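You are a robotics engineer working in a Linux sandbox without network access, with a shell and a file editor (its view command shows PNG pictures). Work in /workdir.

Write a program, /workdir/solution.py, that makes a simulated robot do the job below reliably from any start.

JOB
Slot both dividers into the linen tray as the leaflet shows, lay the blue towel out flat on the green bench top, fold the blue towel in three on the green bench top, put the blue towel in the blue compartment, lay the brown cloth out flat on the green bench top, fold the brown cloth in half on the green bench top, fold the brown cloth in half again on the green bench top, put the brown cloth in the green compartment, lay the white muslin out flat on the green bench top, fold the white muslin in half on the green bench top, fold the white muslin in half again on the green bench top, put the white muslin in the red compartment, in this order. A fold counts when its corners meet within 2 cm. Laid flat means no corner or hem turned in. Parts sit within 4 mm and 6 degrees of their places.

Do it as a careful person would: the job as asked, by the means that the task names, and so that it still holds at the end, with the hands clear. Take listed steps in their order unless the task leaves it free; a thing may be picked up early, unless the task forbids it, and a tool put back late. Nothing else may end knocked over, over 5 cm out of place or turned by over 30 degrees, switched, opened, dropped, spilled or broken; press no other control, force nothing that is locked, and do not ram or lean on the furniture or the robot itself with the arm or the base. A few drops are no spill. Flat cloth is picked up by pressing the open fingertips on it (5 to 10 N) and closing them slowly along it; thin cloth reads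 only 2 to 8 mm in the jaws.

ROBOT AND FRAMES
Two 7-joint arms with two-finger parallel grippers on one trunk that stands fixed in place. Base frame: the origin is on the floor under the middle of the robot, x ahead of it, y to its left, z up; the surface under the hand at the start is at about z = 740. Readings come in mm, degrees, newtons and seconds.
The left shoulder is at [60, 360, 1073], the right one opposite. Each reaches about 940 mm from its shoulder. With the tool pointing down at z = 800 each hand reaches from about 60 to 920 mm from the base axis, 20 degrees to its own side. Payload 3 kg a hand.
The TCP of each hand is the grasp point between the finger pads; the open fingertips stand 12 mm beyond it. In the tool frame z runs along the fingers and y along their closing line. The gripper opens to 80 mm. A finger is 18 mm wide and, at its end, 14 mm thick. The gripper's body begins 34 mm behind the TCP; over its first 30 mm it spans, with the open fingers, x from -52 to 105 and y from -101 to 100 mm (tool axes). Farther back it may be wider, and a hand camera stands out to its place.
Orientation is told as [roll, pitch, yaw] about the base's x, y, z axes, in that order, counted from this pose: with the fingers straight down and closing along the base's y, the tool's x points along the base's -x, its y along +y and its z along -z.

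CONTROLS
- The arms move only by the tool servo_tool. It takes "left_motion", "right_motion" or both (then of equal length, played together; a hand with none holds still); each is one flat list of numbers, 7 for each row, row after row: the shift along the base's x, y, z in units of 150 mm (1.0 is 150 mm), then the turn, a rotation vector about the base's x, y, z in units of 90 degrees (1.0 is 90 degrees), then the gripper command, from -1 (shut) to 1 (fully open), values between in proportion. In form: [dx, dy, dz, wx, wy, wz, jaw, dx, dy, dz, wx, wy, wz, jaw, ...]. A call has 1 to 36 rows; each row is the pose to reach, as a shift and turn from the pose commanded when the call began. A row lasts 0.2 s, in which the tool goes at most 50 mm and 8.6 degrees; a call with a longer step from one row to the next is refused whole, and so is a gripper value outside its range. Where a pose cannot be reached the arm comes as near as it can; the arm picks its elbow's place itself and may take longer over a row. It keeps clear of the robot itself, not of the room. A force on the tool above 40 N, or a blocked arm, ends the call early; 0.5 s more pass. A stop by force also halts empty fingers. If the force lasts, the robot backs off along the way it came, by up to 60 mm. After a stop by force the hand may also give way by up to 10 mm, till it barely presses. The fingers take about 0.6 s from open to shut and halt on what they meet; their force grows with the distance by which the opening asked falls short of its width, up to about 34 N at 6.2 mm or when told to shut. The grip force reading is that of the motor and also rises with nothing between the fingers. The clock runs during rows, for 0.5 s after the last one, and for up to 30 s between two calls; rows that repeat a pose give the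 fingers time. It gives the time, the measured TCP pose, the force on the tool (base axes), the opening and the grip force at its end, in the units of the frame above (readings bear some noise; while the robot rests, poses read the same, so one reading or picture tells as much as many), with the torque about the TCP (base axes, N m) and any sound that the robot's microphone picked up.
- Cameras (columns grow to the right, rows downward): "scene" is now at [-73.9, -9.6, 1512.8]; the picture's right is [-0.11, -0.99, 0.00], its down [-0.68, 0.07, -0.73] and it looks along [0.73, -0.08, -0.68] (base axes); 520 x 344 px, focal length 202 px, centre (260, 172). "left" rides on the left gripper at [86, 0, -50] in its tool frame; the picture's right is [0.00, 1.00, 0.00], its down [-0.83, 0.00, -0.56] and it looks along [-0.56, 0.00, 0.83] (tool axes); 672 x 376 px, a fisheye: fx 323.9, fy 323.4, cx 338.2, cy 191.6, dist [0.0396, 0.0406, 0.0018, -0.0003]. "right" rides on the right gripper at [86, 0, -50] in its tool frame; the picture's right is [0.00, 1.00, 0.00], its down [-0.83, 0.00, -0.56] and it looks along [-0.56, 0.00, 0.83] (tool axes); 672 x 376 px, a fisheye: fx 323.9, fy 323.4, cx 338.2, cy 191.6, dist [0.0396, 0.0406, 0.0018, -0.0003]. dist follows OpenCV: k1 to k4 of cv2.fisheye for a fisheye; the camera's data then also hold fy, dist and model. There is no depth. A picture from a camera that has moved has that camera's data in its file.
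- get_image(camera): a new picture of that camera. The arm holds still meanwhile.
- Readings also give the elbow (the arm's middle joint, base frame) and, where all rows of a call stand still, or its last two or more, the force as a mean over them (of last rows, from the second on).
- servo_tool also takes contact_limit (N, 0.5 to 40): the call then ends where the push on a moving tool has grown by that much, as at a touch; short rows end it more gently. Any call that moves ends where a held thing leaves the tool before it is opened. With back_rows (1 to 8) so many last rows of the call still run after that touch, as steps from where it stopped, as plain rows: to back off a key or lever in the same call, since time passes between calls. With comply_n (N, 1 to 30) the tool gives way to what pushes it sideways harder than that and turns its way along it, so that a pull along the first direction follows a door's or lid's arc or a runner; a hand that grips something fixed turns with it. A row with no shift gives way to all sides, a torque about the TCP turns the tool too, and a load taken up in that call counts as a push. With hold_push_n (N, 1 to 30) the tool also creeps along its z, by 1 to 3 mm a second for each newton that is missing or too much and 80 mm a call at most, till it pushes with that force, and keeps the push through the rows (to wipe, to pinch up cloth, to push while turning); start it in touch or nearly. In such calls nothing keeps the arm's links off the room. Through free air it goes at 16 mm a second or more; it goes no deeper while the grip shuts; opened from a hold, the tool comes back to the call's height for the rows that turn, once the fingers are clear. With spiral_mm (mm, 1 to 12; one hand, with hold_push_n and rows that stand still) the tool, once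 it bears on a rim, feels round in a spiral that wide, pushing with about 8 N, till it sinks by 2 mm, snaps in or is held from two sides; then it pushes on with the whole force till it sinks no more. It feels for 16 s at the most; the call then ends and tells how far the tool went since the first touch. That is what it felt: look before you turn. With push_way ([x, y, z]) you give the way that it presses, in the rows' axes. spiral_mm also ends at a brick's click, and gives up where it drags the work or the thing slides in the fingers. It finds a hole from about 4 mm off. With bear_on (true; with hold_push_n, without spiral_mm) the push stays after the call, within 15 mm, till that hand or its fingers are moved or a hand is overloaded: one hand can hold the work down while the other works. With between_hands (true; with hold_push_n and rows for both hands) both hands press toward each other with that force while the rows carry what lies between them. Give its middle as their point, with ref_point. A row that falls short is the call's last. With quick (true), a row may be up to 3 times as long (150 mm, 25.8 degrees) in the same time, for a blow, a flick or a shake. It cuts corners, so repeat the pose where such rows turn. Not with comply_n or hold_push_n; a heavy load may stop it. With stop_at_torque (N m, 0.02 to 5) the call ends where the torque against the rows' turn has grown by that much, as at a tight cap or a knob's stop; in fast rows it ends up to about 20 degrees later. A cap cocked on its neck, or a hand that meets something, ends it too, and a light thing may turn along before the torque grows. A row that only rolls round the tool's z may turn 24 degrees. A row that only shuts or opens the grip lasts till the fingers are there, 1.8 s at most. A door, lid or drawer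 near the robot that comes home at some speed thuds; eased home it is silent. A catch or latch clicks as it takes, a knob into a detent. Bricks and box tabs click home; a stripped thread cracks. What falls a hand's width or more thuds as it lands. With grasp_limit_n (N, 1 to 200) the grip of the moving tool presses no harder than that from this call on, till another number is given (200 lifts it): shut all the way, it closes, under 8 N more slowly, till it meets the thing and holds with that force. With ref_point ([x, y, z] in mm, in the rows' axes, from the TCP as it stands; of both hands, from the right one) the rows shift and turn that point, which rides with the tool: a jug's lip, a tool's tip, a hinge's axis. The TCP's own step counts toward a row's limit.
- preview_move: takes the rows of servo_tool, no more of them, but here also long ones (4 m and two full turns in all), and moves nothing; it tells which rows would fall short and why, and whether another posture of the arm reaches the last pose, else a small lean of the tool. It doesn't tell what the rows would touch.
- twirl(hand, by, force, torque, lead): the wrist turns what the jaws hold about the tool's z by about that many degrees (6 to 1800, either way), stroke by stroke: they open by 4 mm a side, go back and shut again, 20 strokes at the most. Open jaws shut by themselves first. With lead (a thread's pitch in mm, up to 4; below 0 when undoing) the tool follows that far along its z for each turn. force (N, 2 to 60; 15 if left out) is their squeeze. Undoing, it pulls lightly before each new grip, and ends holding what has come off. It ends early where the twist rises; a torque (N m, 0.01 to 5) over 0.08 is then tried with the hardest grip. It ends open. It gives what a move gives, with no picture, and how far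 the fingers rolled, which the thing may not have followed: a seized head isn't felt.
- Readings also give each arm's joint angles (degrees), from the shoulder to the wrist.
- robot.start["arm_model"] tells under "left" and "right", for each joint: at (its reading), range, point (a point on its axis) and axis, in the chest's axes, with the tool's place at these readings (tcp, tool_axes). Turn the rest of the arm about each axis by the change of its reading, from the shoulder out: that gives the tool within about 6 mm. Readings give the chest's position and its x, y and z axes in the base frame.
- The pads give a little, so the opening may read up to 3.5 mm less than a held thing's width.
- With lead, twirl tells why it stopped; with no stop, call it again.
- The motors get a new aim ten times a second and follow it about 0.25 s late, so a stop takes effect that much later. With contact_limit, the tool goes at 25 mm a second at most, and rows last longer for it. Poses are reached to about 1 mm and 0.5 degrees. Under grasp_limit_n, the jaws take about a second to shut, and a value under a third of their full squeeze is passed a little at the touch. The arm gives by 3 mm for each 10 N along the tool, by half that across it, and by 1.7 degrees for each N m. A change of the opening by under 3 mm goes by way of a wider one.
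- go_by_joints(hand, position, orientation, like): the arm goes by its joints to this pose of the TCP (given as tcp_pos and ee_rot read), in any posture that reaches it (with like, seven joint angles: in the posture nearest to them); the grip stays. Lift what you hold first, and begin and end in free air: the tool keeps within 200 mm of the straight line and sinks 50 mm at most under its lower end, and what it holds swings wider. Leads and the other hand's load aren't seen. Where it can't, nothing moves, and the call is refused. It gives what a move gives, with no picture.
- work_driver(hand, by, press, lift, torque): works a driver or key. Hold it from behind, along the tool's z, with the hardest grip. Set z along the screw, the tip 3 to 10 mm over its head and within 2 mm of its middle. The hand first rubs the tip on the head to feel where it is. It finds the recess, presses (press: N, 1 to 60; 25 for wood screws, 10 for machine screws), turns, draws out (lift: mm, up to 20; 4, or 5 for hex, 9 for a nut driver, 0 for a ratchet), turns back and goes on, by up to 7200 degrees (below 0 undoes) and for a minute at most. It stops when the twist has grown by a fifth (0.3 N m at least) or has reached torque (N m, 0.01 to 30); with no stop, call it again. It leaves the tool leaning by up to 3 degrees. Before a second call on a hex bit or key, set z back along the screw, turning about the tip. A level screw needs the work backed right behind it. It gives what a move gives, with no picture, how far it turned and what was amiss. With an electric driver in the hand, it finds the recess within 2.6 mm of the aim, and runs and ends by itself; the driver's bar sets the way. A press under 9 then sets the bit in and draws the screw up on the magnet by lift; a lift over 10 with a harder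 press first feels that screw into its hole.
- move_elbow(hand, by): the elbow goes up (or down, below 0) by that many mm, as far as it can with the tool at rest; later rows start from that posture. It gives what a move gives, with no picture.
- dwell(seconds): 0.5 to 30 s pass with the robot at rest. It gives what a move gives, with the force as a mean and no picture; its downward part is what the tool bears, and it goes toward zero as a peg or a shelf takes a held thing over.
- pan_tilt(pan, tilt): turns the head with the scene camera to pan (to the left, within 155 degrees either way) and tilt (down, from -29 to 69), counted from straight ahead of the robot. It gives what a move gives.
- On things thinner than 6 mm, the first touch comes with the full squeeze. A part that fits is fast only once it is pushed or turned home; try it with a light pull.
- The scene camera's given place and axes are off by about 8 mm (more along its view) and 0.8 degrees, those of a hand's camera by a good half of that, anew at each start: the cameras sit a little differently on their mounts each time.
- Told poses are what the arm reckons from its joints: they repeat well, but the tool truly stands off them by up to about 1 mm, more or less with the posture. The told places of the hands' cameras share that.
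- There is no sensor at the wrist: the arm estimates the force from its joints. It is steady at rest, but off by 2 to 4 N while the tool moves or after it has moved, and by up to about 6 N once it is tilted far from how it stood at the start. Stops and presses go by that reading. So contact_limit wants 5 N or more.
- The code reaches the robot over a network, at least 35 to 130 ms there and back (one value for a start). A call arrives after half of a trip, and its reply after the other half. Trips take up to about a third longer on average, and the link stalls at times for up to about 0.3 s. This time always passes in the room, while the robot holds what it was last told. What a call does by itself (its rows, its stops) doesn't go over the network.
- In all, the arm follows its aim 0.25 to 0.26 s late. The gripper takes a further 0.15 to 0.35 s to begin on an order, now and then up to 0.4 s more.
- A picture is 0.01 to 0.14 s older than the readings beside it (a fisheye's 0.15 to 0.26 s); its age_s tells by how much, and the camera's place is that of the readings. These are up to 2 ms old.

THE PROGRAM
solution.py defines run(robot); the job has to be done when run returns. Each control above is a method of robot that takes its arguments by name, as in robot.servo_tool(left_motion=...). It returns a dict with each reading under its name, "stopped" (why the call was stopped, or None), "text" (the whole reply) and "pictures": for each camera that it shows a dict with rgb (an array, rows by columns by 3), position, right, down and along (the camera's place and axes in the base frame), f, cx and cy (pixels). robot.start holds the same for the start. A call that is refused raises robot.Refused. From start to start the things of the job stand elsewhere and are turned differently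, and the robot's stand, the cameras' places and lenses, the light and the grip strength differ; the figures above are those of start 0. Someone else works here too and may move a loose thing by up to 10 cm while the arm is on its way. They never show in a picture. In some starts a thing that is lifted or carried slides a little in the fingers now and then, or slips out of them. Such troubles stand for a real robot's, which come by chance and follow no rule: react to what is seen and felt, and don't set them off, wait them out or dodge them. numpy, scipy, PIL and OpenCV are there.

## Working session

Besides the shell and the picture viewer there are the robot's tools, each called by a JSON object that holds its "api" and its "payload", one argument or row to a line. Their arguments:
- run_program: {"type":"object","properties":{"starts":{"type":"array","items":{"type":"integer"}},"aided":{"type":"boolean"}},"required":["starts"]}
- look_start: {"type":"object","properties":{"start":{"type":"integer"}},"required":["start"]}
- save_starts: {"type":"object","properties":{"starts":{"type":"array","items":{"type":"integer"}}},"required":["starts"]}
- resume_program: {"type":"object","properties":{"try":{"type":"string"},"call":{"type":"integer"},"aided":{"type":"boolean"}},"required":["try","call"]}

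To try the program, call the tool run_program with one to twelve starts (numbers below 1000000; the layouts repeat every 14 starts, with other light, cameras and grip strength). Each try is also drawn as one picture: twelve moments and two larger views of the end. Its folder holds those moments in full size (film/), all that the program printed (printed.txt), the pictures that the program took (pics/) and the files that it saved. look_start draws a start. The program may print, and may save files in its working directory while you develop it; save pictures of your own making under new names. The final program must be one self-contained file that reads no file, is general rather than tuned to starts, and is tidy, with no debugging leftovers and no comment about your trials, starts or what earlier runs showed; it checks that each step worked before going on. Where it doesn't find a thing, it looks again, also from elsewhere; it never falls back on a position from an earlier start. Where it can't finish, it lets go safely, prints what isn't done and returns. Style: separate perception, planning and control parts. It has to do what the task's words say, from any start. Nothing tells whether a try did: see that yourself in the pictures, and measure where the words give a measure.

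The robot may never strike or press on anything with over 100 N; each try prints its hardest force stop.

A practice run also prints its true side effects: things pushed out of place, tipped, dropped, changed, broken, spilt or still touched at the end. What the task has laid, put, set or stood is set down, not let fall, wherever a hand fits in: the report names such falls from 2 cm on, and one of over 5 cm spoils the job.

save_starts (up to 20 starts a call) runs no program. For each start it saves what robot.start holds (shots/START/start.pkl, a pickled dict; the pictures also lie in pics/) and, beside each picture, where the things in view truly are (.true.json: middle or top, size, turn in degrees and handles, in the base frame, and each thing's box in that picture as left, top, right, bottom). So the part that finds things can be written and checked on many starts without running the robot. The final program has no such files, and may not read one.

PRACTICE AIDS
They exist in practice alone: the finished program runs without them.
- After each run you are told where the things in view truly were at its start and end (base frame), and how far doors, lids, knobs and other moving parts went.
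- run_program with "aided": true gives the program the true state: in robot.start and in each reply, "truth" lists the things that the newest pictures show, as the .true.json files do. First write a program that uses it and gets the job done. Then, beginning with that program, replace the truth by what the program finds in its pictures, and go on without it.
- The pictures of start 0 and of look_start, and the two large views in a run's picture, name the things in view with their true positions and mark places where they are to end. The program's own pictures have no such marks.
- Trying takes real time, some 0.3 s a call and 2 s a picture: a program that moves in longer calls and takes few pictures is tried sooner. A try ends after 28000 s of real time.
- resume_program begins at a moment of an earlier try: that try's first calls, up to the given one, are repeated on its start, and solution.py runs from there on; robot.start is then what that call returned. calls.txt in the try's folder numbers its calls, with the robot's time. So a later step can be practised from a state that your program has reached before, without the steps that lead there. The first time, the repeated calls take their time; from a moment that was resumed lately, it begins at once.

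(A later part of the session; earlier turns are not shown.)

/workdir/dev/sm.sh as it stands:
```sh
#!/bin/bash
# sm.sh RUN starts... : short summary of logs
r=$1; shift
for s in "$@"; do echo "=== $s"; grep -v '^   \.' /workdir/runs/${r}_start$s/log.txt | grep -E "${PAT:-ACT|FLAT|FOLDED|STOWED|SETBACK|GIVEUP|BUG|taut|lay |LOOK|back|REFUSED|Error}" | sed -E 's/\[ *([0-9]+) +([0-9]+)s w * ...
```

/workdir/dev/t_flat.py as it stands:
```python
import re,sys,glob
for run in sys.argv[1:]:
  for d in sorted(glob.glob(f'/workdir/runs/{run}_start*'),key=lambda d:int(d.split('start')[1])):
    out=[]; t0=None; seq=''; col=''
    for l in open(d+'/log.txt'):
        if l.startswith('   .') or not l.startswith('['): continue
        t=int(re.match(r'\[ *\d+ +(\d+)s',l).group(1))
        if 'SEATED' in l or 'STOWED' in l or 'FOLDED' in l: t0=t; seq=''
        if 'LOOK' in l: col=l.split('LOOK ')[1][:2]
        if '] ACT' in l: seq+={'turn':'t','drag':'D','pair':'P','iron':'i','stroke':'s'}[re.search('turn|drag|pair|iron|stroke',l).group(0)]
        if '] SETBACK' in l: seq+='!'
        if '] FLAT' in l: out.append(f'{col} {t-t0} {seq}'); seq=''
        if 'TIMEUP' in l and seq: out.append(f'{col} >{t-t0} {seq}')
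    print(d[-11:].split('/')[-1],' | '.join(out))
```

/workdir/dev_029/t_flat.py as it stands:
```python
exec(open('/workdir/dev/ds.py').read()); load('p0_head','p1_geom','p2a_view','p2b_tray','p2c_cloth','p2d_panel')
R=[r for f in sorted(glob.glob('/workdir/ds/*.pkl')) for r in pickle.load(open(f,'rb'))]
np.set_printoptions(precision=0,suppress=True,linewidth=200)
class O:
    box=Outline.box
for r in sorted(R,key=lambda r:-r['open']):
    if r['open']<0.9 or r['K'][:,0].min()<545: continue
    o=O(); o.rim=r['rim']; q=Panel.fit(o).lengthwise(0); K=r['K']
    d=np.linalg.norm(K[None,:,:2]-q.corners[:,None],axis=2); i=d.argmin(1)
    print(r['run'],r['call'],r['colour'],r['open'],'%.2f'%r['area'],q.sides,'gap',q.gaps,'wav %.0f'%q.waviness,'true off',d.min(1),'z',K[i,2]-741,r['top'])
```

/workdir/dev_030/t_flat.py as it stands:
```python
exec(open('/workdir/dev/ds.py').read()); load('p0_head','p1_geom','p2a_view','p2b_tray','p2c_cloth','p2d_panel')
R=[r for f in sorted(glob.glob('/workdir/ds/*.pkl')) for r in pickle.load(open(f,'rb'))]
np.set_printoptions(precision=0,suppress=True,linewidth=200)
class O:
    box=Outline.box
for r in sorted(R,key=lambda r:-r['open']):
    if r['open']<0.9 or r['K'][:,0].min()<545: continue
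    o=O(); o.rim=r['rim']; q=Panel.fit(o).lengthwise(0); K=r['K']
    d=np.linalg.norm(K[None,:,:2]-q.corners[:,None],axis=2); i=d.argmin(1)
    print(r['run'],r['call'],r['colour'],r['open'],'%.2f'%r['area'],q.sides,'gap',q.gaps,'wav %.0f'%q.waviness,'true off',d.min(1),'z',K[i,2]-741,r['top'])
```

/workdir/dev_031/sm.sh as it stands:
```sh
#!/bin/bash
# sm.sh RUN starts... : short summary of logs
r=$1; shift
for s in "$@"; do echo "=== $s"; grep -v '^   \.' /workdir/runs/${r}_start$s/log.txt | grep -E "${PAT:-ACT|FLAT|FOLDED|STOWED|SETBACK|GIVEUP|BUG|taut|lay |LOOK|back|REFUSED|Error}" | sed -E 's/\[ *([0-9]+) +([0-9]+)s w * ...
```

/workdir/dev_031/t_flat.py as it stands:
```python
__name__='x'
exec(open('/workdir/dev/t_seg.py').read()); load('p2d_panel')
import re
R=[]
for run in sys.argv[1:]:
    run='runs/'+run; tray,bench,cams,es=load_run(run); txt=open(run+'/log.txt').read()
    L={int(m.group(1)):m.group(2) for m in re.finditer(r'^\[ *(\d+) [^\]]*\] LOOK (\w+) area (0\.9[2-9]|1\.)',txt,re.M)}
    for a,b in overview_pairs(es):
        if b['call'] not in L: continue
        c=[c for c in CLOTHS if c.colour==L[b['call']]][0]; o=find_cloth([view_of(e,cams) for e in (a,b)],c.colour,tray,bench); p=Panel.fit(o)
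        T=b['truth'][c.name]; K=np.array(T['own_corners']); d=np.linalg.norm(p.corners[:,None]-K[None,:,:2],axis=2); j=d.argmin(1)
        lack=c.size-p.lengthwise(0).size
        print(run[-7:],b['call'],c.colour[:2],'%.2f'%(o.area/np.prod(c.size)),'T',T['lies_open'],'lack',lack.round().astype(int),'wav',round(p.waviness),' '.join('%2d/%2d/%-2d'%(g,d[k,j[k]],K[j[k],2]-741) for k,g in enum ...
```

```bash
cd /workdir; PAT="SETBACK|FOLDED|FLAT|STOWED|DIVIDER|TIMEUP|fetch|aside" W=150 dev/sm.sh 033 20 21 22 23 26 27 | uniq -f2 | head -150; python3 dev/t_flat.py 033
```

```text
=== 20
60 92s aside [905. 264] [746. 64. 752. 0. 0. 0. 60.]
154 269s FLAT 1 T0.98
172 298s FOLDED 0.6666666666666666 flaw -3 [415. 297.] [304 271. 283 274. ] [2 3 2 2] [289, 288, 136, 137, 318, 320]
198 338s FOLDED 1 flaw -0 [276 297. ] [303 141 302 142] [5 5 12 5. ] [297, 289, 130, 134, 323, 320]
233 407s STOWED T0.36 [759 -718] [290, 290, 136, 101, 307, 319]
281 495s FLAT 1 T0.98
299 525s FOLDED 1 flaw -3 [277. 277.] [278 137 274 135] [3 5 3 3] [2, 5, 271, 274, 269, 276]
325 572s FOLDED 1 flaw -2 [277. 138] [145 139 134 139] [4 5 2 3] [15, 6, 2, 19, 15, 4]
360 635s STOWED T0.21 [851 -535] [14, 2, 4, 17, 15, 4]
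407 713s FLAT 1 T0.98
433 752s FOLDED 1 flaw -3 [277. 277.] [279 139 279 139] [5 3 2 3] [269, 267, 6, 13, 273, 263]
468 809s FOLDED 1 flaw -2 [277. 138] [144 141 140 141] [4 4 3 4] [8, 2, 7, 3, 5, 6]
503 872s STOWED T0.27 [668 -535] [8, 2, 9, 2, 5, 8]
503 872s SETBACK it does not lie neatly in its compartment
513 881s SETBACK it is not to be seen on the bench
525 891s fetch [[617 -552]
570 979s FLAT 2 T0.95
597 1021s FOLDED 1 flaw 11 [277. 277.] [283 151 278 142] [3 7 15 4] [263, 273, 32, 13, 279, 259]
605 1039s SETBACK the fold is not neat
669 1155s FLAT 3 T0.96
696 1198s FOLDED 1 flaw -3 [277. 277.] [279 133 279 139] [4 1 6 6] [13, 22, 251, 267, 262, 256]
701 1211s TIMEUP
=== 21
34 52s SETBACK the long divider did not find its slots
63 102s SETBACK the short divider is no longer where it was
78 134s SETBACK the short divider did not find its slots
106 179s aside [905. 314.] [818. 118. 752 0. 2 0. 60. ]
160 281s FLAT 2 T0.96
194 336s FOLDED 0.6666666666666666 flaw -5 [415. 297.] [298 273 294 273] [5 4 3 8] [293, 292, 139, 135, 324, 322]
221 377s FOLDED 1 flaw -1 [276 297. ] [299 135 299 146] [6 3 6 5] [292, 295, 100, 136, 326, 305]
256 445s STOWED T0.34 [770 -671. ] [293, 289, 111, 126, 316, 312]
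422 767s FLAT 4 T0.98
449 808s FOLDED 1 flaw -3 [277. 277.] [283 135 276 134] [4 3 5 3] [6, 21, 273, 270, 269, 274]
484 866s FOLDED 1 flaw -4 [277. 138] [139 143 139 140] [4 5 4 4] [3, 21, 5, 18, 8, 19]
519 930s STOWED T0.21 [861. -488.] [45, 18, 78, 78, 91, 70]
631 1141s FLAT 3 T0.98
657 1181s FOLDED 1 flaw -3 [277. 277.] [282 143 278 141] [14 5 4 11] [270, 274, 23, 4, 277, 267]
670 1204s TIMEUP
=== 22
60 91s aside [905. 313] [786. 124. 752. 0. 0. 0. 60.]
124 217s FLAT 2 T0.98
142 246s FOLDED 0.6666666666666666 flaw -2 [415. 297.] [302 266 288 276] [6 6 2 3] [285, 287, 172, 152, 335, 323]
169 287s FOLDED 1 flaw 0 [276 297. ] [307 134 300 147] [9 3 8 10] [290, 291, 133, 110, 326, 302]
177 306s SETBACK the fold is not neat
212 368s FLAT 1 T0.98
231 399s FOLDED 0.6666666666666666 flaw -3 [415. 297.] [298 264 294 273. ] [5 5 7. 8] [293, 293, 145, 128, 321, 325]
257 439s FOLDED 1 flaw 6 [276 297. ] [297 129 297. 148] [6 1 8. 9] [292, 292, 128, 112, 311, 320]
265 460s SETBACK the fold is not neat
403 718s FLAT 3 T0.96
429 763s FOLDED 0.6666666666666666 flaw -1 [415. 297.] [299 274 288. 281] [6 5 10 9] [274, 284, 150, 153, 320, 314]
464 814s FOLDED 1 flaw -2 [276 297. ] [296 140 299 143] [3 1 8 9] [290, 284, 131, 115, 322, 303]
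500 883s STOWED T0.35 [759 -664] [282, 284, 110, 113, 308, 300]
514 905s SETBACK another cloth lies in the work place
521 909s aside [670. 313] [646. 136. 752. 0. 0. 0. 60.]
561 988s FLAT 1 T0.95
588 1028s FOLDED 1 flaw -8 [277. 277.] [278 136 272 132] [5 4 4 1] [6, 7, 267, 271, 268, 270]
624 1085s FOLDED 1 flaw -3 [277. 138] [135 136 140 142] [5 1 5 4] [6, 4, 8, 6, 5, 6]
659 1148s STOWED T0.26 [850 -481] [4, 2, 6, 6, 5, 6]
690 1201s TIMEUP
=== 23
34 50s SETBACK the long divider did not find its slots
79 126s aside [905. 412] [782. 234. 752. 0. 0. 0. 60.]
134 231s FLAT 1 T0.98
160 276s FOLDED 0.6666666666666666 flaw -5 [415. 297.] [300 273 293 273] [2 6 2 10] [291, 292, 138, 124, 325, 314]
187 315s FOLDED 1 flaw -3 [276 297. ] [297 145 297 136] [7 4 5 7] [295, 292, 137, 114, 318, 320]
222 381s STOWED T0.34 [759 -565] [296, 292, 134, 119, 322, 318]
257 449s SETBACK the left hand fell short
332 586s FLAT 2 T0.97
358 624s FOLDED 1 flaw 6 [277. 277.] [276 137 275. 137. ] [15 4 1 6] [10, 17, 277, 265, 271, 270]
366 642s SETBACK the fold is not neat
488 868s FLAT 5 T0.97
514 905s FOLDED 1 flaw -3 [277. 277.] [277 131 271 140] [7 9 7 3] [9, 9, 268, 267, 266, 270]
540 951s FOLDED 1 flaw -4 [277. 138] [139 139 136 139] [4 3 5 3. ] [16, 5, 11, 12, 8, 5]
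574 1009s STOWED T0.25 [850 -382] [15, 18, 8, 14, 9, 20]
613 1076s FLAT 1 T0.97
639 1114s FOLDED 1 flaw -4 [277. 277.] [278 139 281 142] [6 4 4 5] [12, 12, 264, 274, 270, 268]
665 1158s FOLDED 1 flaw -1 [277. 138] [141 144 142 143] [4 4 8 4] [4, 6, 12, 8, 11, 10]
700 1219s STOWED T0.19 [667 -382] [8, 12, 26, 13, 21, 20]
700 1219s SETBACK it does not lie neatly in its compartment
701 1220s TIMEUP
=== 26
60 92s aside [905. 263] [768. 60. 752. 0. 0. 0. 60.]
130 231s SETBACK another cloth lies in the work place
140 238s aside [670. 263] [700. 266. 752. 0. 0. 0. 60.]
229 403s FLAT 1 T1.0
255 451s FOLDED 0.6666666666666666 flaw -5 [415. 297.] [302 268 293 274] [4 3 4 5] [294, 296, 130, 134, 322, 325]
281 492s FOLDED 1 flaw -1 [276 297. ] [298 135 297 146] [5 4 8 9] [296, 295, 124, 130, 326, 318]
316 568s STOWED T0.28 [759 -717] [248, 295, 116, 110, 282, 303]
451 836s FLAT 3 T0.97
477 875s FOLDED 1 flaw -8 [277. 277.] [276 137 272 135] [6 5 3 2] [8, 11, 271, 272, 272, 271]
511 932s FOLDED 1 flaw -2 [277. 138] [139 137 139 138] [5. 2 6 2] [10, 7, 20, 4, 10, 14]
546 996s STOWED T0.26 [850 -534. ] [9, 8, 17, 2, 10, 10]
655 1214s TIMEUP
=== 27
60 89s aside [905. 315] [838. 112. 753 0. 10. 0. 60. ]
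115 187s FLAT 1 T1.0
133 216s FOLDED 0.6666666666666666 flaw -3 [415. 297.] [303 275 291 275] [6 2 4 1] [295, 294, 141, 143, 331, 322]
159 254s FOLDED 1 flaw -1 [276 297. ] [305 144. 302 143. ] [4 5. 7 4] [294, 295, 140, 136, 324, 326]
194 323s STOWED T0.36 [762 -668] [296, 291, 136, 118, 320, 319]
418 728s FLAT 6 T0.96
453 777s FOLDED 1 flaw -5 [277. 277.] [279 137 279 137] [6 3 7 5] [270, 270, 12, 3, 267, 273]
487 831s FOLDED 1 flaw -3 [277. 138] [142 139 138 139] [5 6 4 4] [18, 10, 7, 6, 11, 16]
523 892s STOWED T0.26 [853 -485] [16, 9, 6, 6, 9, 14]
608 1043s FLAT 2 T0.98
634 1081s FOLDED 1 flaw -1 [277. 277.] [283 140 281 143. ] [5 3 6. 3. ] [16, 18, 262, 270, 271, 261]
661 1126s FOLDED 1 flaw -1 [277. 138] [143 135 145 146] [5 6 3 6] [22, 7, 25, 6, 12, 24]
696 1190s STOWED T0.26 [670 -486] [18, 9, 23, 6, 11, 23]
696 1190s SETBACK it does not lie neatly in its compartment
706 1198s SETBACK it is not to be seen on the bench
718 1208s fetch [[620 -528]
727 1233s TIMEUP
033_start14 bl 94 PP | br 184 DtPPii | wh 177 DPPDPPi
033_start15 bl 236 PPiiiP | br 179 DPPPis
033_start16 bl 165 PtPii | br 106 DPtPi | wh 166 DPPPPi | wh >248 !!!!!P
033_start17 bl 120 PtPi | bl 601 !ttPiiititPiiPiiPiiitt | bl >277 !PttDPPtPPii
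033_start18 bl 110 PPi | br 99 DPi | wh 112 DPPi
033_start19 bl 688 tPPPiPtPiPiiiitPiiiPiiis | bl >301 !!PtPPDPtPii
033_start20 bl 181 PPiii | br 88 DPti | wh 78 DPis | wh 107 !!PP | wh 134 !PtPPi
033_start21 bl 106 PPi | br 322 DtPtPPiiPiii | wh 211 DPPtPtii
033_start22 bl 130 PtPi | bl 81 !Pi | bl 279 !PPiiiitP | br 105 t!Pi | wh >53 i
033_start23 bl 109 Pi | br 205 DtP!PtPii | br 244 !PPPDtPPii | wh 67 DtP | wh >1 !
033_start26 bl 315 Pii!iiiPi | br 268 DPPttPiii | wh >218 DtPPtPiii
033_start27 bl 102 tPi | br 405 DPPPDPtPiiPisi | wh 151 DPPii | wh >43 !!
```

```bash
cd /workdir/dev; cat p2c_cloth.py p2d_panel.py; cat t_neat.py
```

```text
@dataclass(eq=False)
class Tip:
    """A place where a cloth's outline juts out. It may be a corner, or the end of a fold."""
    xy: np.ndarray
    index: int
    inward: np.ndarray
    edges: dict
    angle: float
    bluntness: float
    runs: tuple
    mottle: float
    parallax: float

    @property
    def chance(self):
        """How likely this is an own corner: those are square or keen, crisp, even and low."""
        return logistic(np.interp(self.angle, (42, 60, 88, 110, 150), (5.0, 3.2, 2.5, 0.7, -1.2))
                        - 0.4 * min(self.bluntness, 6) - 0.8 * np.log(12 * self.mottle + 0.25)
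                        - 0.55 * np.log1p(self.parallax))


def colour_share(view, points, colour):
    """How fully each point shows the cloth's colour rather than the bench's or another cloth's."""
    rgb, shown = view.sample(points)
    rgb = cv2.GaussianBlur(rgb, (0, 0), 0.7)
    tints, own = view.tint(rgb), np.array(TINT[colour])
    share = np.clip(tints @ own / (own @ own), 0.0, 1.0)
    rivals = np.min([np.linalg.norm(tints - TINT[other], axis=-1) * (1.6 if other == "white" else 1.0)
                     for other in CLOTH_COLOURS if other != colour], axis=0)
    mine = np.linalg.norm(tints - share[..., None] * own, axis=-1)
    share[rivals < mine * (1.6 if colour == "white" else 1.0)] = 0.0
    return share, shown, rgb.sum(axis=-1)


class Outline:
    """What a cloth covers of a level surface, as far as all views agree on it."""
    STEP = 2.0

    def __init__(self, grid, mask, shares, brightness):
        self.grid, self.mask, self.shares, self.brightness = grid, mask, shares, brightness
        self.area = mask.sum() * grid.step ** 2
        self.middle = grid.xy[mask].mean(axis=0)
        self.depth = ndimage.distance_transform_edt(mask) * grid.step
        self.rim = self._trace_rim()

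    @classmethod
    def find(cls, views, colour, grid, allowed, z=BENCH_Z + 1):
        shares, shown, brightness = zip(*(colour_share(v, grid.points(z), colour) for v in views))
        shares = [np.where(seen, share, 1.0) for share, seen in zip(shares, shown)]
        covered = (np.min(shares, axis=0) > 0.45) & np.any(shown, axis=0) & allowed
        cores = blobs(opened(covered, 7), 3000 / grid.step ** 2)
        if not cores:
            return None
        mask = ndimage.binary_dilation(cores[0], iterations=8, mask=opened(covered, 2) | cores[0])
        mask = ndimage.binary_fill_holes(mask)
        middle = at_height(grid.xy[mask].mean(axis=0), z)
        nearest = np.argmin([dist(view.position, middle) for view in views])
        return cls(grid, mask, shares, brightness[nearest])

    def _trace_rim(self):
        """Evenly spaced points round the cloth, anticlockwise."""
        fine = cv2.resize(self.mask.astype(np.float32), None, fx=3, fy=3, interpolation=cv2.INTER_LINEAR)
        contours = cv2.findContours((fine > 0.4).astype(np.uint8), cv2.RETR_EXTERNAL,
                                    cv2.CHAIN_APPROX_NONE)[0]
        cells = max(contours, key=len)[:, 0, ::-1].astype(float)
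        points = self.grid.first + ndimage.gaussian_filter1d(cells - 1, 2.5, axis=0,
                                                             mode="wrap") * self.grid.step / 3
        loop = np.vstack([points, points[:1]])
        along = np.append(0.0, np.cumsum(np.linalg.norm(np.diff(loop, axis=0), axis=1)))
        steps = np.arange(0.0, along[-1] - self.STEP / 2, self.STEP)
        return np.stack([np.interp(steps, along, loop[:, k]) for k in (0, 1)], axis=1)

    def stretch(self, index, first, last):
        """The rim's points from `first` to `last` mm on from a point of it."""
        way = 1 if last >= first else -1
        offsets = np.arange(round(first / self.STEP), round(last / self.STEP) + way, way)
        return self.rim[(index + offsets) % len(self.rim)]

    def straight_run(self, index, way, tolerance=2.5):
        """How far the rim runs straight on from a point."""
        length = 16.0
        while length < 420:
            points = self.stretch(index, 6 * way, (length + 6) * way)
            if np.abs((points - points[0]) @ left_of(unit(points[-1] - points[0]))).max() > tolerance:
                break
            length += 6
        return length

    def tips(self):
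        ahead, behind = (np.roll(self.rim, k, axis=0) - self.rim for k in (-9, 9))
        turn = 180 - np.degrees(np.arctan2(ahead[:, 0] * behind[:, 1] - ahead[:, 1] * behind[:, 0],
                                           np.sum(ahead * behind, axis=1))) % 360
        peaks = (turn == ndimage.maximum_filter1d(turn, 19, mode="wrap")) & (turn > 28)
        return [self._tip(index) for index in np.flatnonzero(peaks)]

    def _tip(self, index):
        (a, u), (b, v) = (fit_line(self.stretch(index, 6 * way, 30 * way)) for way in (1, -1))
        inward = unit(left_of(u) - left_of(v)) if u @ v < 0 else unit(u + v)
        xy = self.rim[index]
        bluntness = (abs((xy - a) @ left_of(u)) + abs((xy - b) @ left_of(v))) / 2
        near = np.linalg.norm(self.grid.xy - xy, axis=-1) < 45
        inside = self.brightness[near & (self.depth > 4.5)]
        mottle = inside.std() / inside.mean() if len(inside) > 5 else 1.0
        disputed = near & (np.ptp(self.shares, axis=0) > 0.5)
        return Tip(xy, index, inward, {1: u, -1: v}, float(np.degrees(np.arccos(np.clip(u @ v, -1, 1)))), bluntness,
                   (self.straight_run(index, 1), self.straight_run(index, -1)), mottle,
                   disputed.sum() * self.grid.step ** 2 / 90)

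    def foothold(self, way):
        """A spot well inside the cloth: near its edge toward `way`, or its middle if that is zero."""
        spots = self.grid.xy[self.depth >= min(30.0 if any(way) else 55.0, self.depth.max() - 2)] - self.middle
        merit = spots @ way - 0.8 * np.abs(spots @ left_of(way)) - 0.1 * np.linalg.norm(spots, axis=1)
        return self.middle + spots[np.argmax(merit)]

    def box(self):
        """The smallest rectangle round the cloth: its frame, x along the longer side, and its size."""
        middle, size, turn = cv2.minAreaRect(self.rim.astype(np.float32))
        turn += 90.0 if size[1] > size[0] else 0.0
        return Frame(np.array(middle), wrap(turn, 180.0)), np.array(sorted(size, reverse=True))


def sight_limit(colour):
    """How near a cloth can be seen, in the bench's frame: a brown one is lost on the wooden rim."""
    return 2.0 if colour == "brown" else 4.0 - BENCH_RIM


def find_cloth(views, colour, tray, bench):
    """The outline of a cloth that lies on the bench, or None."""
    grid = Grid(500, 1060, -500, 560, 2.0)
    on_bench = bench.local(grid.xy)
    allowed = ((on_bench[..., 0] > sight_limit(colour)) & (on_bench[..., 1] < -2)
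               & (np.abs(tray.local(grid.xy)).max(axis=-1) > TRAY_HALF + 4)
               & ((grid.xy[..., 0] < BACK_LIMIT + 10) | (on_bench[..., 1] > -300)))
    return Outline.find(views, colour, grid, allowed)


def cloth_by_floor(view, cloth, tray, bench):
    """A raster round the tray, and where the cloth's colour lies on each of the floors there."""
    grid = Grid.around(tray.origin, TRAY_HALF + 110, 2.0)
    coloured = opened(view.coloured(grid.points(TRAY_FLOOR_Z), cloth.colour, 0.13 if cloth.colour == "white" else 0.2), 3)
    floors = floor_in_sight(view, grid, tray)
    floors["bench"] &= on_green_top(bench, grid.xy) & (grid.xy[..., 0] < BACK_LIMIT)
    return grid, {name: floor & coloured for name, floor in floors.items()}


def lies_neatly(view, cloth, size, tray, bench):
    """Whether the cloth shows nowhere but in its compartment, and there as a rectangle of this size.

    The blue towel cannot be told from its own floor.
    """
    grid, parts = cloth_by_floor(view, cloth, tray, bench)
    inside = parts.pop(cloth.patch)
    if cloth.colour != "blue":
        parts.pop("blue patch")
    astray = sum(part.sum() for part in parts.values()) * grid.step ** 2
    log("astray", astray, {k: int(v.sum() * 4) for k, v in parts.items()}, inside.sum() * 4 / np.prod(size))  # DEV
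    if astray > 500 or inside.sum() * grid.step ** 2 < 0.6 * np.prod(size):
        return False
    sides = np.array(cv2.minAreaRect(grid.xy[blobs(inside)[0]].astype(np.float32))[1])
    log("neat", sides, inside.sum() * grid.step ** 2 / np.prod(sides))  # DEV
    return cloth.colour == "blue" or inside.sum() * grid.step ** 2 > 0.83 * np.prod(sides)


def heap_spots(view, cloth, tray, bench):
    """Spots where a cloth that lies in or on the tray may be pinched, the most rumpled first."""
    grid, parts = cloth_by_floor(view, cloth, tray, bench)
    if cloth.colour != "blue":
        parts.pop("blue patch")
    depth = ndimage.distance_transform_edt(np.any(list(parts.values()), axis=0)) * grid.step
    shade = np.log(view.sample(grid.points(TRAY_FLOOR_Z))[0].sum(axis=-1) + 12)
    rumple = ndimage.gaussian_filter(ndimage.gaussian_gradient_magnitude(shade, 1.5) * (depth > 8), 5)
    merit = np.where(depth > 16, rumple * np.minimum(depth, 40), 0.0)
    peaks = (merit == ndimage.maximum_filter(merit, 21)) & (merit > 0)
    return grid.xy[peaks][np.argsort(-merit[peaks])]


def sturdy_line(points):
    """A point and the direction of the line that most of the points keep to."""
    fitted = cv2.fitLine(points.astype(np.float32), cv2.DIST_L1, 0, 0.01, 0.001).ravel().astype(float)
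    return fitted[2:], fitted[:2]


def crossing(first, second):
    """Where two lines meet, each given by a point and a direction."""
    (a, u), (b, v) = first, second
    return a + u * ((b - a) @ left_of(v)) / (u @ left_of(v))


@dataclass(frozen=True, eq=False)
class Panel:
    """The four-sided figure that a cloth's outline comes nearest to.

    The corners run anticlockwise from the front hem's left end. `gaps` tells how far the outline
    stays from each of them, `waviness` how far it strays from the sides between them.
    """
    corners: np.ndarray
    gaps: np.ndarray
    waviness: float

    @classmethod
    def fit(cls, outline):
        frame, size = outline.box()
        corners = frame.world(np.array([(-1, 1), (-1, -1), (1, -1), (1, 1)]) * size / 2)
        for _ in range(2):
            sides = list(zip(corners, np.roll(corners, -1, axis=0)))
            off = np.array([np.abs((outline.rim - a) @ left_of(unit(b - a))) for a, b in sides])
            lines, strays = [], []
            for k, (a, b) in enumerate(sides):
                along = (outline.rim - a) @ unit(b - a)
                points = outline.rim[(off.argmin(axis=0) == k) & (along > 16) & (along < dist(a, b) - 16)]
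                points = points if len(points) > 10 else np.array([a, b])
                line = sturdy_line(points)
                lines.append(line if abs(line[1] @ unit(b - a)) > 0.9 else (a, unit(b - a)))
                strays.append(np.abs((points - lines[-1][0]) @ left_of(lines[-1][1])).max())
            corners = np.array([crossing(lines[k - 1], lines[k]) for k in range(4)], float)
        gaps = np.linalg.norm(outline.rim - corners[:, None], axis=2).min(axis=1)
        return cls(corners, gaps, max(strays)).facing(0.0)

    @property
    def middle(self):
        return self.corners.mean(axis=0)

    @property
    def yaw(self):
        """The bearing from the front hem's middle to the back hem's."""
        return bearing(self.corners[2:].mean(axis=0) - self.corners[:2].mean(axis=0))

    @property
    def sides(self):
        return np.linalg.norm(np.roll(self.corners, -1, axis=0) - self.corners, axis=1)

    @property
    def size(self):
        """The depth from the front hem, and the width along it."""
        return np.array([self.sides[1::2].mean(), self.sides[::2].mean()])

    @property
    def frame(self):
        return Frame(self.middle, self.yaw)

    def rolled(self, by):
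        return replace(self, corners=np.roll(self.corners, by, axis=0), gaps=np.roll(self.gaps, by))

    def facing(self, yaw):
        """The same panel, with that hem as its front which brings its yaw nearest to this one."""
        return min(map(self.rolled, range(4)), key=lambda panel: abs(wrap(panel.yaw - yaw)))

    def lengthwise(self, yaw):
        """Like facing, but with a short hem as the front."""
        ends = [panel for panel in map(self.rolled, range(4)) if panel.size[0] >= panel.size[1]]
        return min(ends, key=lambda panel: abs(wrap(panel.yaw - yaw)))

    def lacks(self, size):
        """By how much each side falls short of a whole cloth's."""
        return np.tile(size if self.size[1] > self.size[0] else size[::-1], 2) - self.sides

    def front_doubt(self, size):
        """How many mm of the cloth may be turned in along the front hem."""
        hem = unit(self.corners[1] - self.corners[0])
        skew = min(abs(unit(back - front) @ hem) for front, back in zip(self.corners, self.corners[[3, 2]]))
        return max(self.lacks(size)[1::2].max() + 60 * skew, 1.1 * self.gaps[:2].max())

    def completed(self, depth):
        """This panel, whose front is hidden, with its sides drawn out to that depth."""
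        front = [back + depth * unit(front - back) for front, back in zip(self.corners, self.corners[[3, 2]])]
        return replace(self, corners=np.vstack([front, self.corners[2:]]))


def find_back_corner(view, colour, expected, side):
    """A point of a cloth's far edge and one of its side, near the left (1) or right (-1) far corner.

    They are seen while the cloth's front is held up. None if they are not near the expected corner.
    """
    grid = Grid(expected[0] - 70, expected[0] + 50, expected[1] - 100, expected[1] + 100, 1.5)
    share, shown, _ = colour_share(view, grid.points(BENCH_Z + 1), colour)
    parts = blobs(closed(opened((share > 0.45) & shown, 3), 11), 800)
    if not parts:
        return None
    ahead, outward = np.moveaxis((grid.xy - expected) * [1.0, side], -1, 0)
    ends, widths = np.where(parts[0], ahead, -99).max(axis=0), np.where(parts[0], outward, -199).max(axis=1)
    inset = np.percentile(widths, 80) - outward[0]
    columns = (inset > 22) & (inset < 78)
    end = np.median(ends[columns]) if columns.any() else 99.0
    rows = (ahead[:, 0] > end - 45) & (ahead[:, 0] < end - 12)
    if abs(end) > 44 or abs(np.median(widths[rows])) > 45:
        return None
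    return (expected + [end, side * outward[0, columns].mean()],
            expected + [ahead[rows, 0].mean(), side * np.median(widths[rows])])


def find_back_corners(views, colour, expected):
    """The left and the right end of a cloth's far edge, each from its own view; or None.

    A short edge, or one that seems far askew, is given the direction that was expected.
    """
    left, right = (find_back_corner(view, colour, corner, side) for view, corner, side in zip(views, expected, (1, -1)))
    if left is None or right is None:
        return None
    skew = wrap(bearing(left[0] - right[0]) - bearing(expected[0] - expected[1]))
    skew = np.clip(skew, -5.0, 5.0) if dist(*expected) > 200 else 0.0
    edge = (left[0] + right[0]) / 2, heading(bearing(expected[0] - expected[1]) + skew)
    corners = np.array([crossing(edge, (point, left_of(edge[1]))) for _, point in (left, right)])
    return corners if abs(dist(*corners) - dist(*expected)) < 30 else None


def fold_flaw(outline, panel, size):
    """By how many mm a folded cloth's outline is less neat than it may be; below 0 if it is neat.

    Layers that miss each other make it too large, askew, or notched along its sides.
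    """
    excess = (outline.box()[1] - np.sort(size)[::-1]).max()
    return max(excess - 9.7, np.ptp(panel.sides[1::2]) - 12.5, 2 * (panel.waviness - 0.03 * size[1]))
exec(open('/workdir/dev/ds.py').read())
load(*[os.path.basename(f)[:-3] for f in sorted(glob.glob('/workdir/dev/p[0-4]*.py'))])
np.set_printoptions(precision=1,suppress=True,linewidth=200)
def log(*a): print('   ',*a)
run=sys.argv[1]; ims=[]
for d in sorted(glob.glob(f'/workdir/runs/{run}_start*')):
    if not os.path.exists(d+'/cal.pkl'): continue
    tray,bench,cams,es=load_run(d); cloth=None
    for l in open(d+'/log.txt'):
        if 'LOOK' in l: cloth=[c for c in CLOTHS if 'LOOK '+c.colour in l][0]
        if 'STOWED' in l:
            n=int(l[1:].split()[0]); e=[e for e in es if e['call']<=n and e['cam']=='right'][-1]; v=view_of(e,cams,80)
            t=fit_frame(tray,lambda f,s:match_tray(v,f,s),30) or tray
            size=(297,138) if cloth.colour=='blue' else (140,140)
            print(d[-9:],n,cloth.colour); ok=lies_neatly(v,cloth,size,t,bench); print('     ',ok, len(heap_spots(v,cloth,t,bench)))
            g=Grid.around(t.origin,250,2.); im=v.sample(g.points(TRAY_FLOOR_Z))[0][:250,:250][::-1,::-1].copy()
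            for k,s in enumerate(heap_spots(v,cloth,t,bench)[:3]):
                c=(250-1-((s-g.first)/2))[::-1].astype(int); cv2.putText(im,str(k),tuple(int(x) for x in c+[-4,4]),0,.45,(255,0,255),1)
            cv2.putText(im,f'{d.split("start")[1]}:{n} {cloth.colour} {ok}',(2,14),0,.5,(255,255,0),1); ims.append(im)
while len(ims)%6: ims.append(ims[0]*0)
save('/workdir/v/m.png',np.vstack([np.hstack(ims[i:i+6]) for i in range(0,len(ims),6)]))
```

```bash
cd /workdir; python3 dev/t_neat.py 033 2>&1 | paste -sd' ' | sed 's/ \(33_start\)/\n\1/g; s/3_start/\n/g; s/  */ /g' | cut -c1-170; python3 dev/t_fold.py 033 | cut -c1-200
```

```text
14 194 blue astray 0.0 {'red patch': 0, 'green patch': 0, 'bench': 0} 1.2487190748060313 neat [334. 154.] 0.9950233201411224 True 7 
14 384 brown astray 0.0 {'red patch': 0, 'bench': 0} 0.8251020408163265 neat [136. 122.] 0.9746863772361225 True 2 
14 582 white astray 0.0 {'green patch': 0, 'bench': 0} 0.8216326530612245 neat [120.3 142.1] 0.942436052974931 True 2 
15 312 blue astray 0.0 {'red patch': 0, 'green patch': 0, 'bench': 0} 1.2595520421607378 neat [334. 154.] 1.0036552110150654 True 7 
15 504 brown astray 6024.0 {'red patch': 0, 'bench': 6024} 0.9785714285714285 False 5 
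16 228 blue astray 0.0 {'red patch': 0, 'green patch': 0, 'bench': 0} 1.2282242717025327 neat [154. 334.] 0.9786919667159188 True 8 
16 384 brown astray 0.0 {'red patch': 0, 'bench': 0} 0.6871428571428572 neat [126. 128.] 0.835069844216868 True 1 
16 565 white astray 1032.0 {'green patch': 0, 'bench': 1032} 0.9877551020408163 False 4 
18 249 blue astray 0.0 {'red patch': 0, 'green patch': 0, 'bench': 0} 1.2275411115990826 neat [334. 154.] 0.9781479734845672 True 10 
18 400 brown astray 944.0 {'red patch': 944, 'bench': 0} 0.8973469387755102 False 4 
18 557 white astray 72.0 {'green patch': 0, 'bench': 72} 0.7832653061224489 neat [124. 134.] 0.9239288570737099 True 1 
19 512 blue astray 0.0 {'red patch': 0, 'green patch': 0, 'bench': 0} 1.2370077587468893 neat [334. 154.] 0.9856913312066219 True 10 
20 233 blue astray 0.0 {'red patch': 0, 'green patch': 0, 'bench': 0} 1.1858683452886352 neat [154. 334.] 0.9449412862586515 True 9 
20 360 brown astray 0.0 {'red patch': 0, 'bench': 0} 0.7771428571428571 neat [108.6 149.2] 0.9403561593751283 True 2 
20 503 white astray 988.0 {'green patch': 0, 'bench': 988} 0.9793877551020408 False 2 
21 256 blue astray 0.0 {'red patch': 0, 'green patch': 0, 'bench': 0} 1.2356414385399892 neat [154. 334.] 0.9846022241231822 True 10 
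21 519 brown astray 0.0 {'red patch': 0, 'bench': 0} 0.7328571428571429 neat [119. 135.2] 0.8923783270840598 True 4 
22 500 blue astray 0.0 {'red patch': 0, 'green patch': 0, 'bench': 0} 1.2448153027863174 neat [336. 154.] 0.9860084140835141 True 7 
22 659 brown astray 80.0 {'red patch': 0, 'bench': 80} 0.9785714285714285 neat [139.2 143.4] 0.9613930600534419 True 2 
23 222 blue astray 0.0 {'red patch': 0, 'green patch': 0, 'bench': 0} 1.269799443712487 neat [334. 154.] 1.0118209002232235 True 7 
23 574 brown astray 0.0 {'red patch': 0, 'bench': 0} 0.9693877551020408 neat [140. 140.] 0.9693881777217012 True 3 
23 700 white astray 13920.0 {'green patch': 0, 'bench': 13920} 0.6406122448979592 False 3 
26 316 blue astray 0.0 {'red patch': 0, 'green patch': 0, 'bench': 0} 1.1745474064314645 neat [334. 154.] 0.9359207235559521 True 6 
26 546 brown astray 0.0 {'red patch': 0, 'bench': 0} 0.9510204081632653 neat [137.3 142. ] 0.955993066471025 True 4 
27 194 blue astray 0.0 {'red patch': 0, 'green patch': 0, 'bench': 0} 1.2468647830966673 neat [334. 154.] 0.9935457552264931 True 9 
27 523 brown astray 0.0 {'red patch': 0, 'bench': 0} 1.0012244897959184 neat [143.4 144.2] 0.9488080173039248 True 3 
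27 696 white astray 2244.0 {'green patch': 0, 'bench': 2244} 0.976530612244898 False 4
033_start14 brown F1 w [1.8, 2.7] L [4. 2. 0.] R [ 2. -2.  5.] backmoved [ 2.  1. -1.] [ 0. -1.  2.] wid 270 266 clampx [503. 510.] 277. 277.
033_start14 brown    F2 w [2.2, 2.3] moved [2. 2. 2.] [-4.  2.  4.] still [-0.  2. -0.] [ 0. -2.  0.] max 7
033_start14 white F1 w [1.8, 1.8] L [1. 4. 0.] R [19. -5.  7.] backmoved [ 3.  1. -1.] [1. 1. 0.] wid 264 255 clampx [505. 503.] 277. 277.
033_start14 white    F2 w [2.5, 2.3] moved [-2. -7.  2.] [-14.  11.   7.] still [-2. -1.  0.] [2. 1. 0.] max 22
033_start15 brown F1 w [1.8, 1.8] L [-16. -10.   8.] R [ 5. -3. 11.] backmoved [7. 0. 0.] [2. 1. 0.] wid 262 269 clampx [512. 512.] 277. 277.
033_start15 brown    F2 w [2.3, 2.2] moved [ 7. -4. -0.] [1. 3. 8.] still [-7.  8.  2.] [ 7. -8. -2.] max 21
033_start16 brown F1 w [1.8, 1.8] L [-3. -7. 23.] R [-5. -9.  1.] backmoved [4. 1. 0.] [1. 1. 0.] wid 272 269 clampx [525. 511.] 277. 277.
033_start16 brown    F2 w [2.2, 2.2] moved [ 0. -2.  3.] [-6. -4.  4.] still [ 0. -2.  2.] [ 0.  2. -2.] max 10
033_start16 white F1 w [1.8, 1.8] L [-3. 12. -1.] R [-1. -2.  8.] backmoved [5. 0. 0.] [ 2.  0. -6.] wid 270 256 clampx [505. 511.] 277. 277.
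033_start16 white    F2 w [2.4, 2.2] moved [2. 4. 5.] [-1.  2.  7.] still [-3. -2. -1.] [3. 2. 1.] max 9
033_start18 brown F1 w [1.9, 2.1] L [-7. -2.  1.] R [-3.  3.  5.] backmoved [8. 2. 0.] [1. 1. 0.] wid 267 272 clampx [506. 514.] 277. 277.
033_start18 brown    F2 w [2.1, 2.1] moved [-4.  7.  6.] [-4.  9.  6.] still [-1.  3.  0.] [ 1. -3. -0.] max 14
033_start18 white F1 w [10.1, 1.9] L [-7. -1. 13.] R [-2. -4.  3.] backmoved [4. 2. 0.] [ 0. -1.  0.] wid 273 270 clampx [509. 511.] 277. 277.
033_start18 white    F2 w [2.3, 2.1] moved [-2. -2.  5.] [-8. -4.  8.] still [-1.  2.  4.] [ 1. -2. -4.] max 15
033_start20 brown F1 w [1.7, 1.7] L [ 0. -5.  1.] R [ 1. -2.  1.] backmoved [-1.  0. -2.] [9. 1. 0.] wid 271 274 clampx [508. 498.] 277. 277.
033_start20 brown    F2 w [2.0, 2.0] moved [-1.  0.  2.] [-12.   2.  12.] still [-3. -0.  0.] [ 3.  0. -0.] max 19
033_start20 white F1 w [1.7, 1.7] L [-1.  4.  5.] R [-1.  6. 12.] backmoved [ 7. -1. -6.] [ 4. -3.  0.] wid 267 269 clampx [516. 504.] 277. 277.
033_start20 white    F2 w [2.0, 2.4] moved [ 2. -2.  4.] [ 2. -2.  2.] still [-4. -0. -0.] [4. 0. 0.] max 8
033_start20 white F1 w [1.7, 1.7] L [-12.  -5.  -1.] R [-28. -15.   1.] backmoved [20. 11. -2.] [11. 10.  0.] wid 273 263 clampx [502. 515.] 277. 277.
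033_start20 white F1 w [1.7, 1.7] L [-2.  5. 21.] R [  2. -11.   6.] backmoved [-1. -1.  0.] [10. -4. -1.] wid 267 251 clampx [508. 506.] 277. 277.
033_start21 brown F1 w [1.8, 1.8] L [1. 4. 4.] R [19.  1.  9.] backmoved [1. 0. 0.] [0. 0. 0.] wid 273 270 clampx [507. 509.] 277. 277.
033_start21 brown    F2 w [2.2, 2.2] moved [-6. 13. 12.] [ 6. -1.  2.] still [-2.  0. -0.] [2. 0. 0.] max 21
033_start21 white F1 w [9.5, 1.8] L [-2. -8. 22.] R [-2. -3.  0.] backmoved [0. 0. 0.] [ 2. -1. -3.] wid 270 274 clampx [508. 510.] 277. 277.
033_start22 brown F1 w [1.9, 1.9] L [-6. -1.  1.] R [1. 3. 6.] backmoved [1. 0. 0.] [  9.  -6. -20.] wid 267 271 clampx [511. 506.] 277. 277.
033_start22 brown    F2 w [2.4, 2.2] moved [-4. -1.  2.] [-4. -4.  0.] still [-0.  3.  0.] [ 0. -3. -0.] max 8
033_start23 brown F1 w [2.0, 1.7] L [-8.  6. -1.] R [15. -7.  5.] backmoved [ 3.  0. -1.] [ 0. -1. -2.] wid 277 265 clampx [511. 503.] 277. 277.
033_start23 brown F1 w [1.7, 1.7] L [ 5. -1.  7.] R [-7. -2.  5.] backmoved [0. 5. 0.] [ 4.  0. -1.] wid 268 267 clampx [500. 514.] 277. 277.
033_start23 brown    F2 w [2.5, 2.2] moved [2. 8. 2.] [-9. -4. -2.] still [-1. -2. -0.] [1. 2. 0.] max 16
033_start23 white F1 w [10.9, 1.7] L [9. 4. 6.] R [-2. -6. 10.] backmoved [ 2.  1. -1.] [1. 1. 0.] wid 274 264 clampx [506. 505.] 277. 277.
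033_start23 white    F2 w [2.2, 2.2] moved [-7. -6.  0.] [-10.  -2.   1.] still [ 0.  2. -2.] [ 0. -2.  2.] max 12
033_start26 brown F1 w [1.8, 1.8] L [7. 1. 3.] R [-4.  0. 10.] backmoved [0. 0. 0.] [ 4. -2. -2.] wid 272 271 clampx [506. 505.] 277. 277.
033_start26 brown    F2 w [2.2, 2.6] moved [-4. -8.  2.] [ -8. -11.   4.] still [ 2.  5. -0.] [-2. -5.  0.] max 20
033_start27 brown F1 w [1.7, 2.0] L [ 4. -3. 11.] R [ 0. -3.  0.] backmoved [1. 2. 0.] [ 1.  0. -6.] wid 270 270 clampx [505. 513.] 277. 277.
033_start27 brown    F2 w [2.1, 2.2] moved [-1. -9.  9.] [ -7. -10.   8.] still [-2. -2.  2.] [ 2.  2. -2.] max 18
033_start27 white F1 w [1.7, 1.8] L [-1. -1. 18.] R [ 12. -10.  -1.] backmoved [6. 0. 1.] [ 1.  0. -1.] wid 270 262 clampx [504. 504.] 277. 277.
033_start27 white    F2 w [2.2, 2.3] moved [-3.  4.  8.] [-19.  16.  -0.] still [-1. -0.  4.] [ 1.  0. -4.] max 25
```

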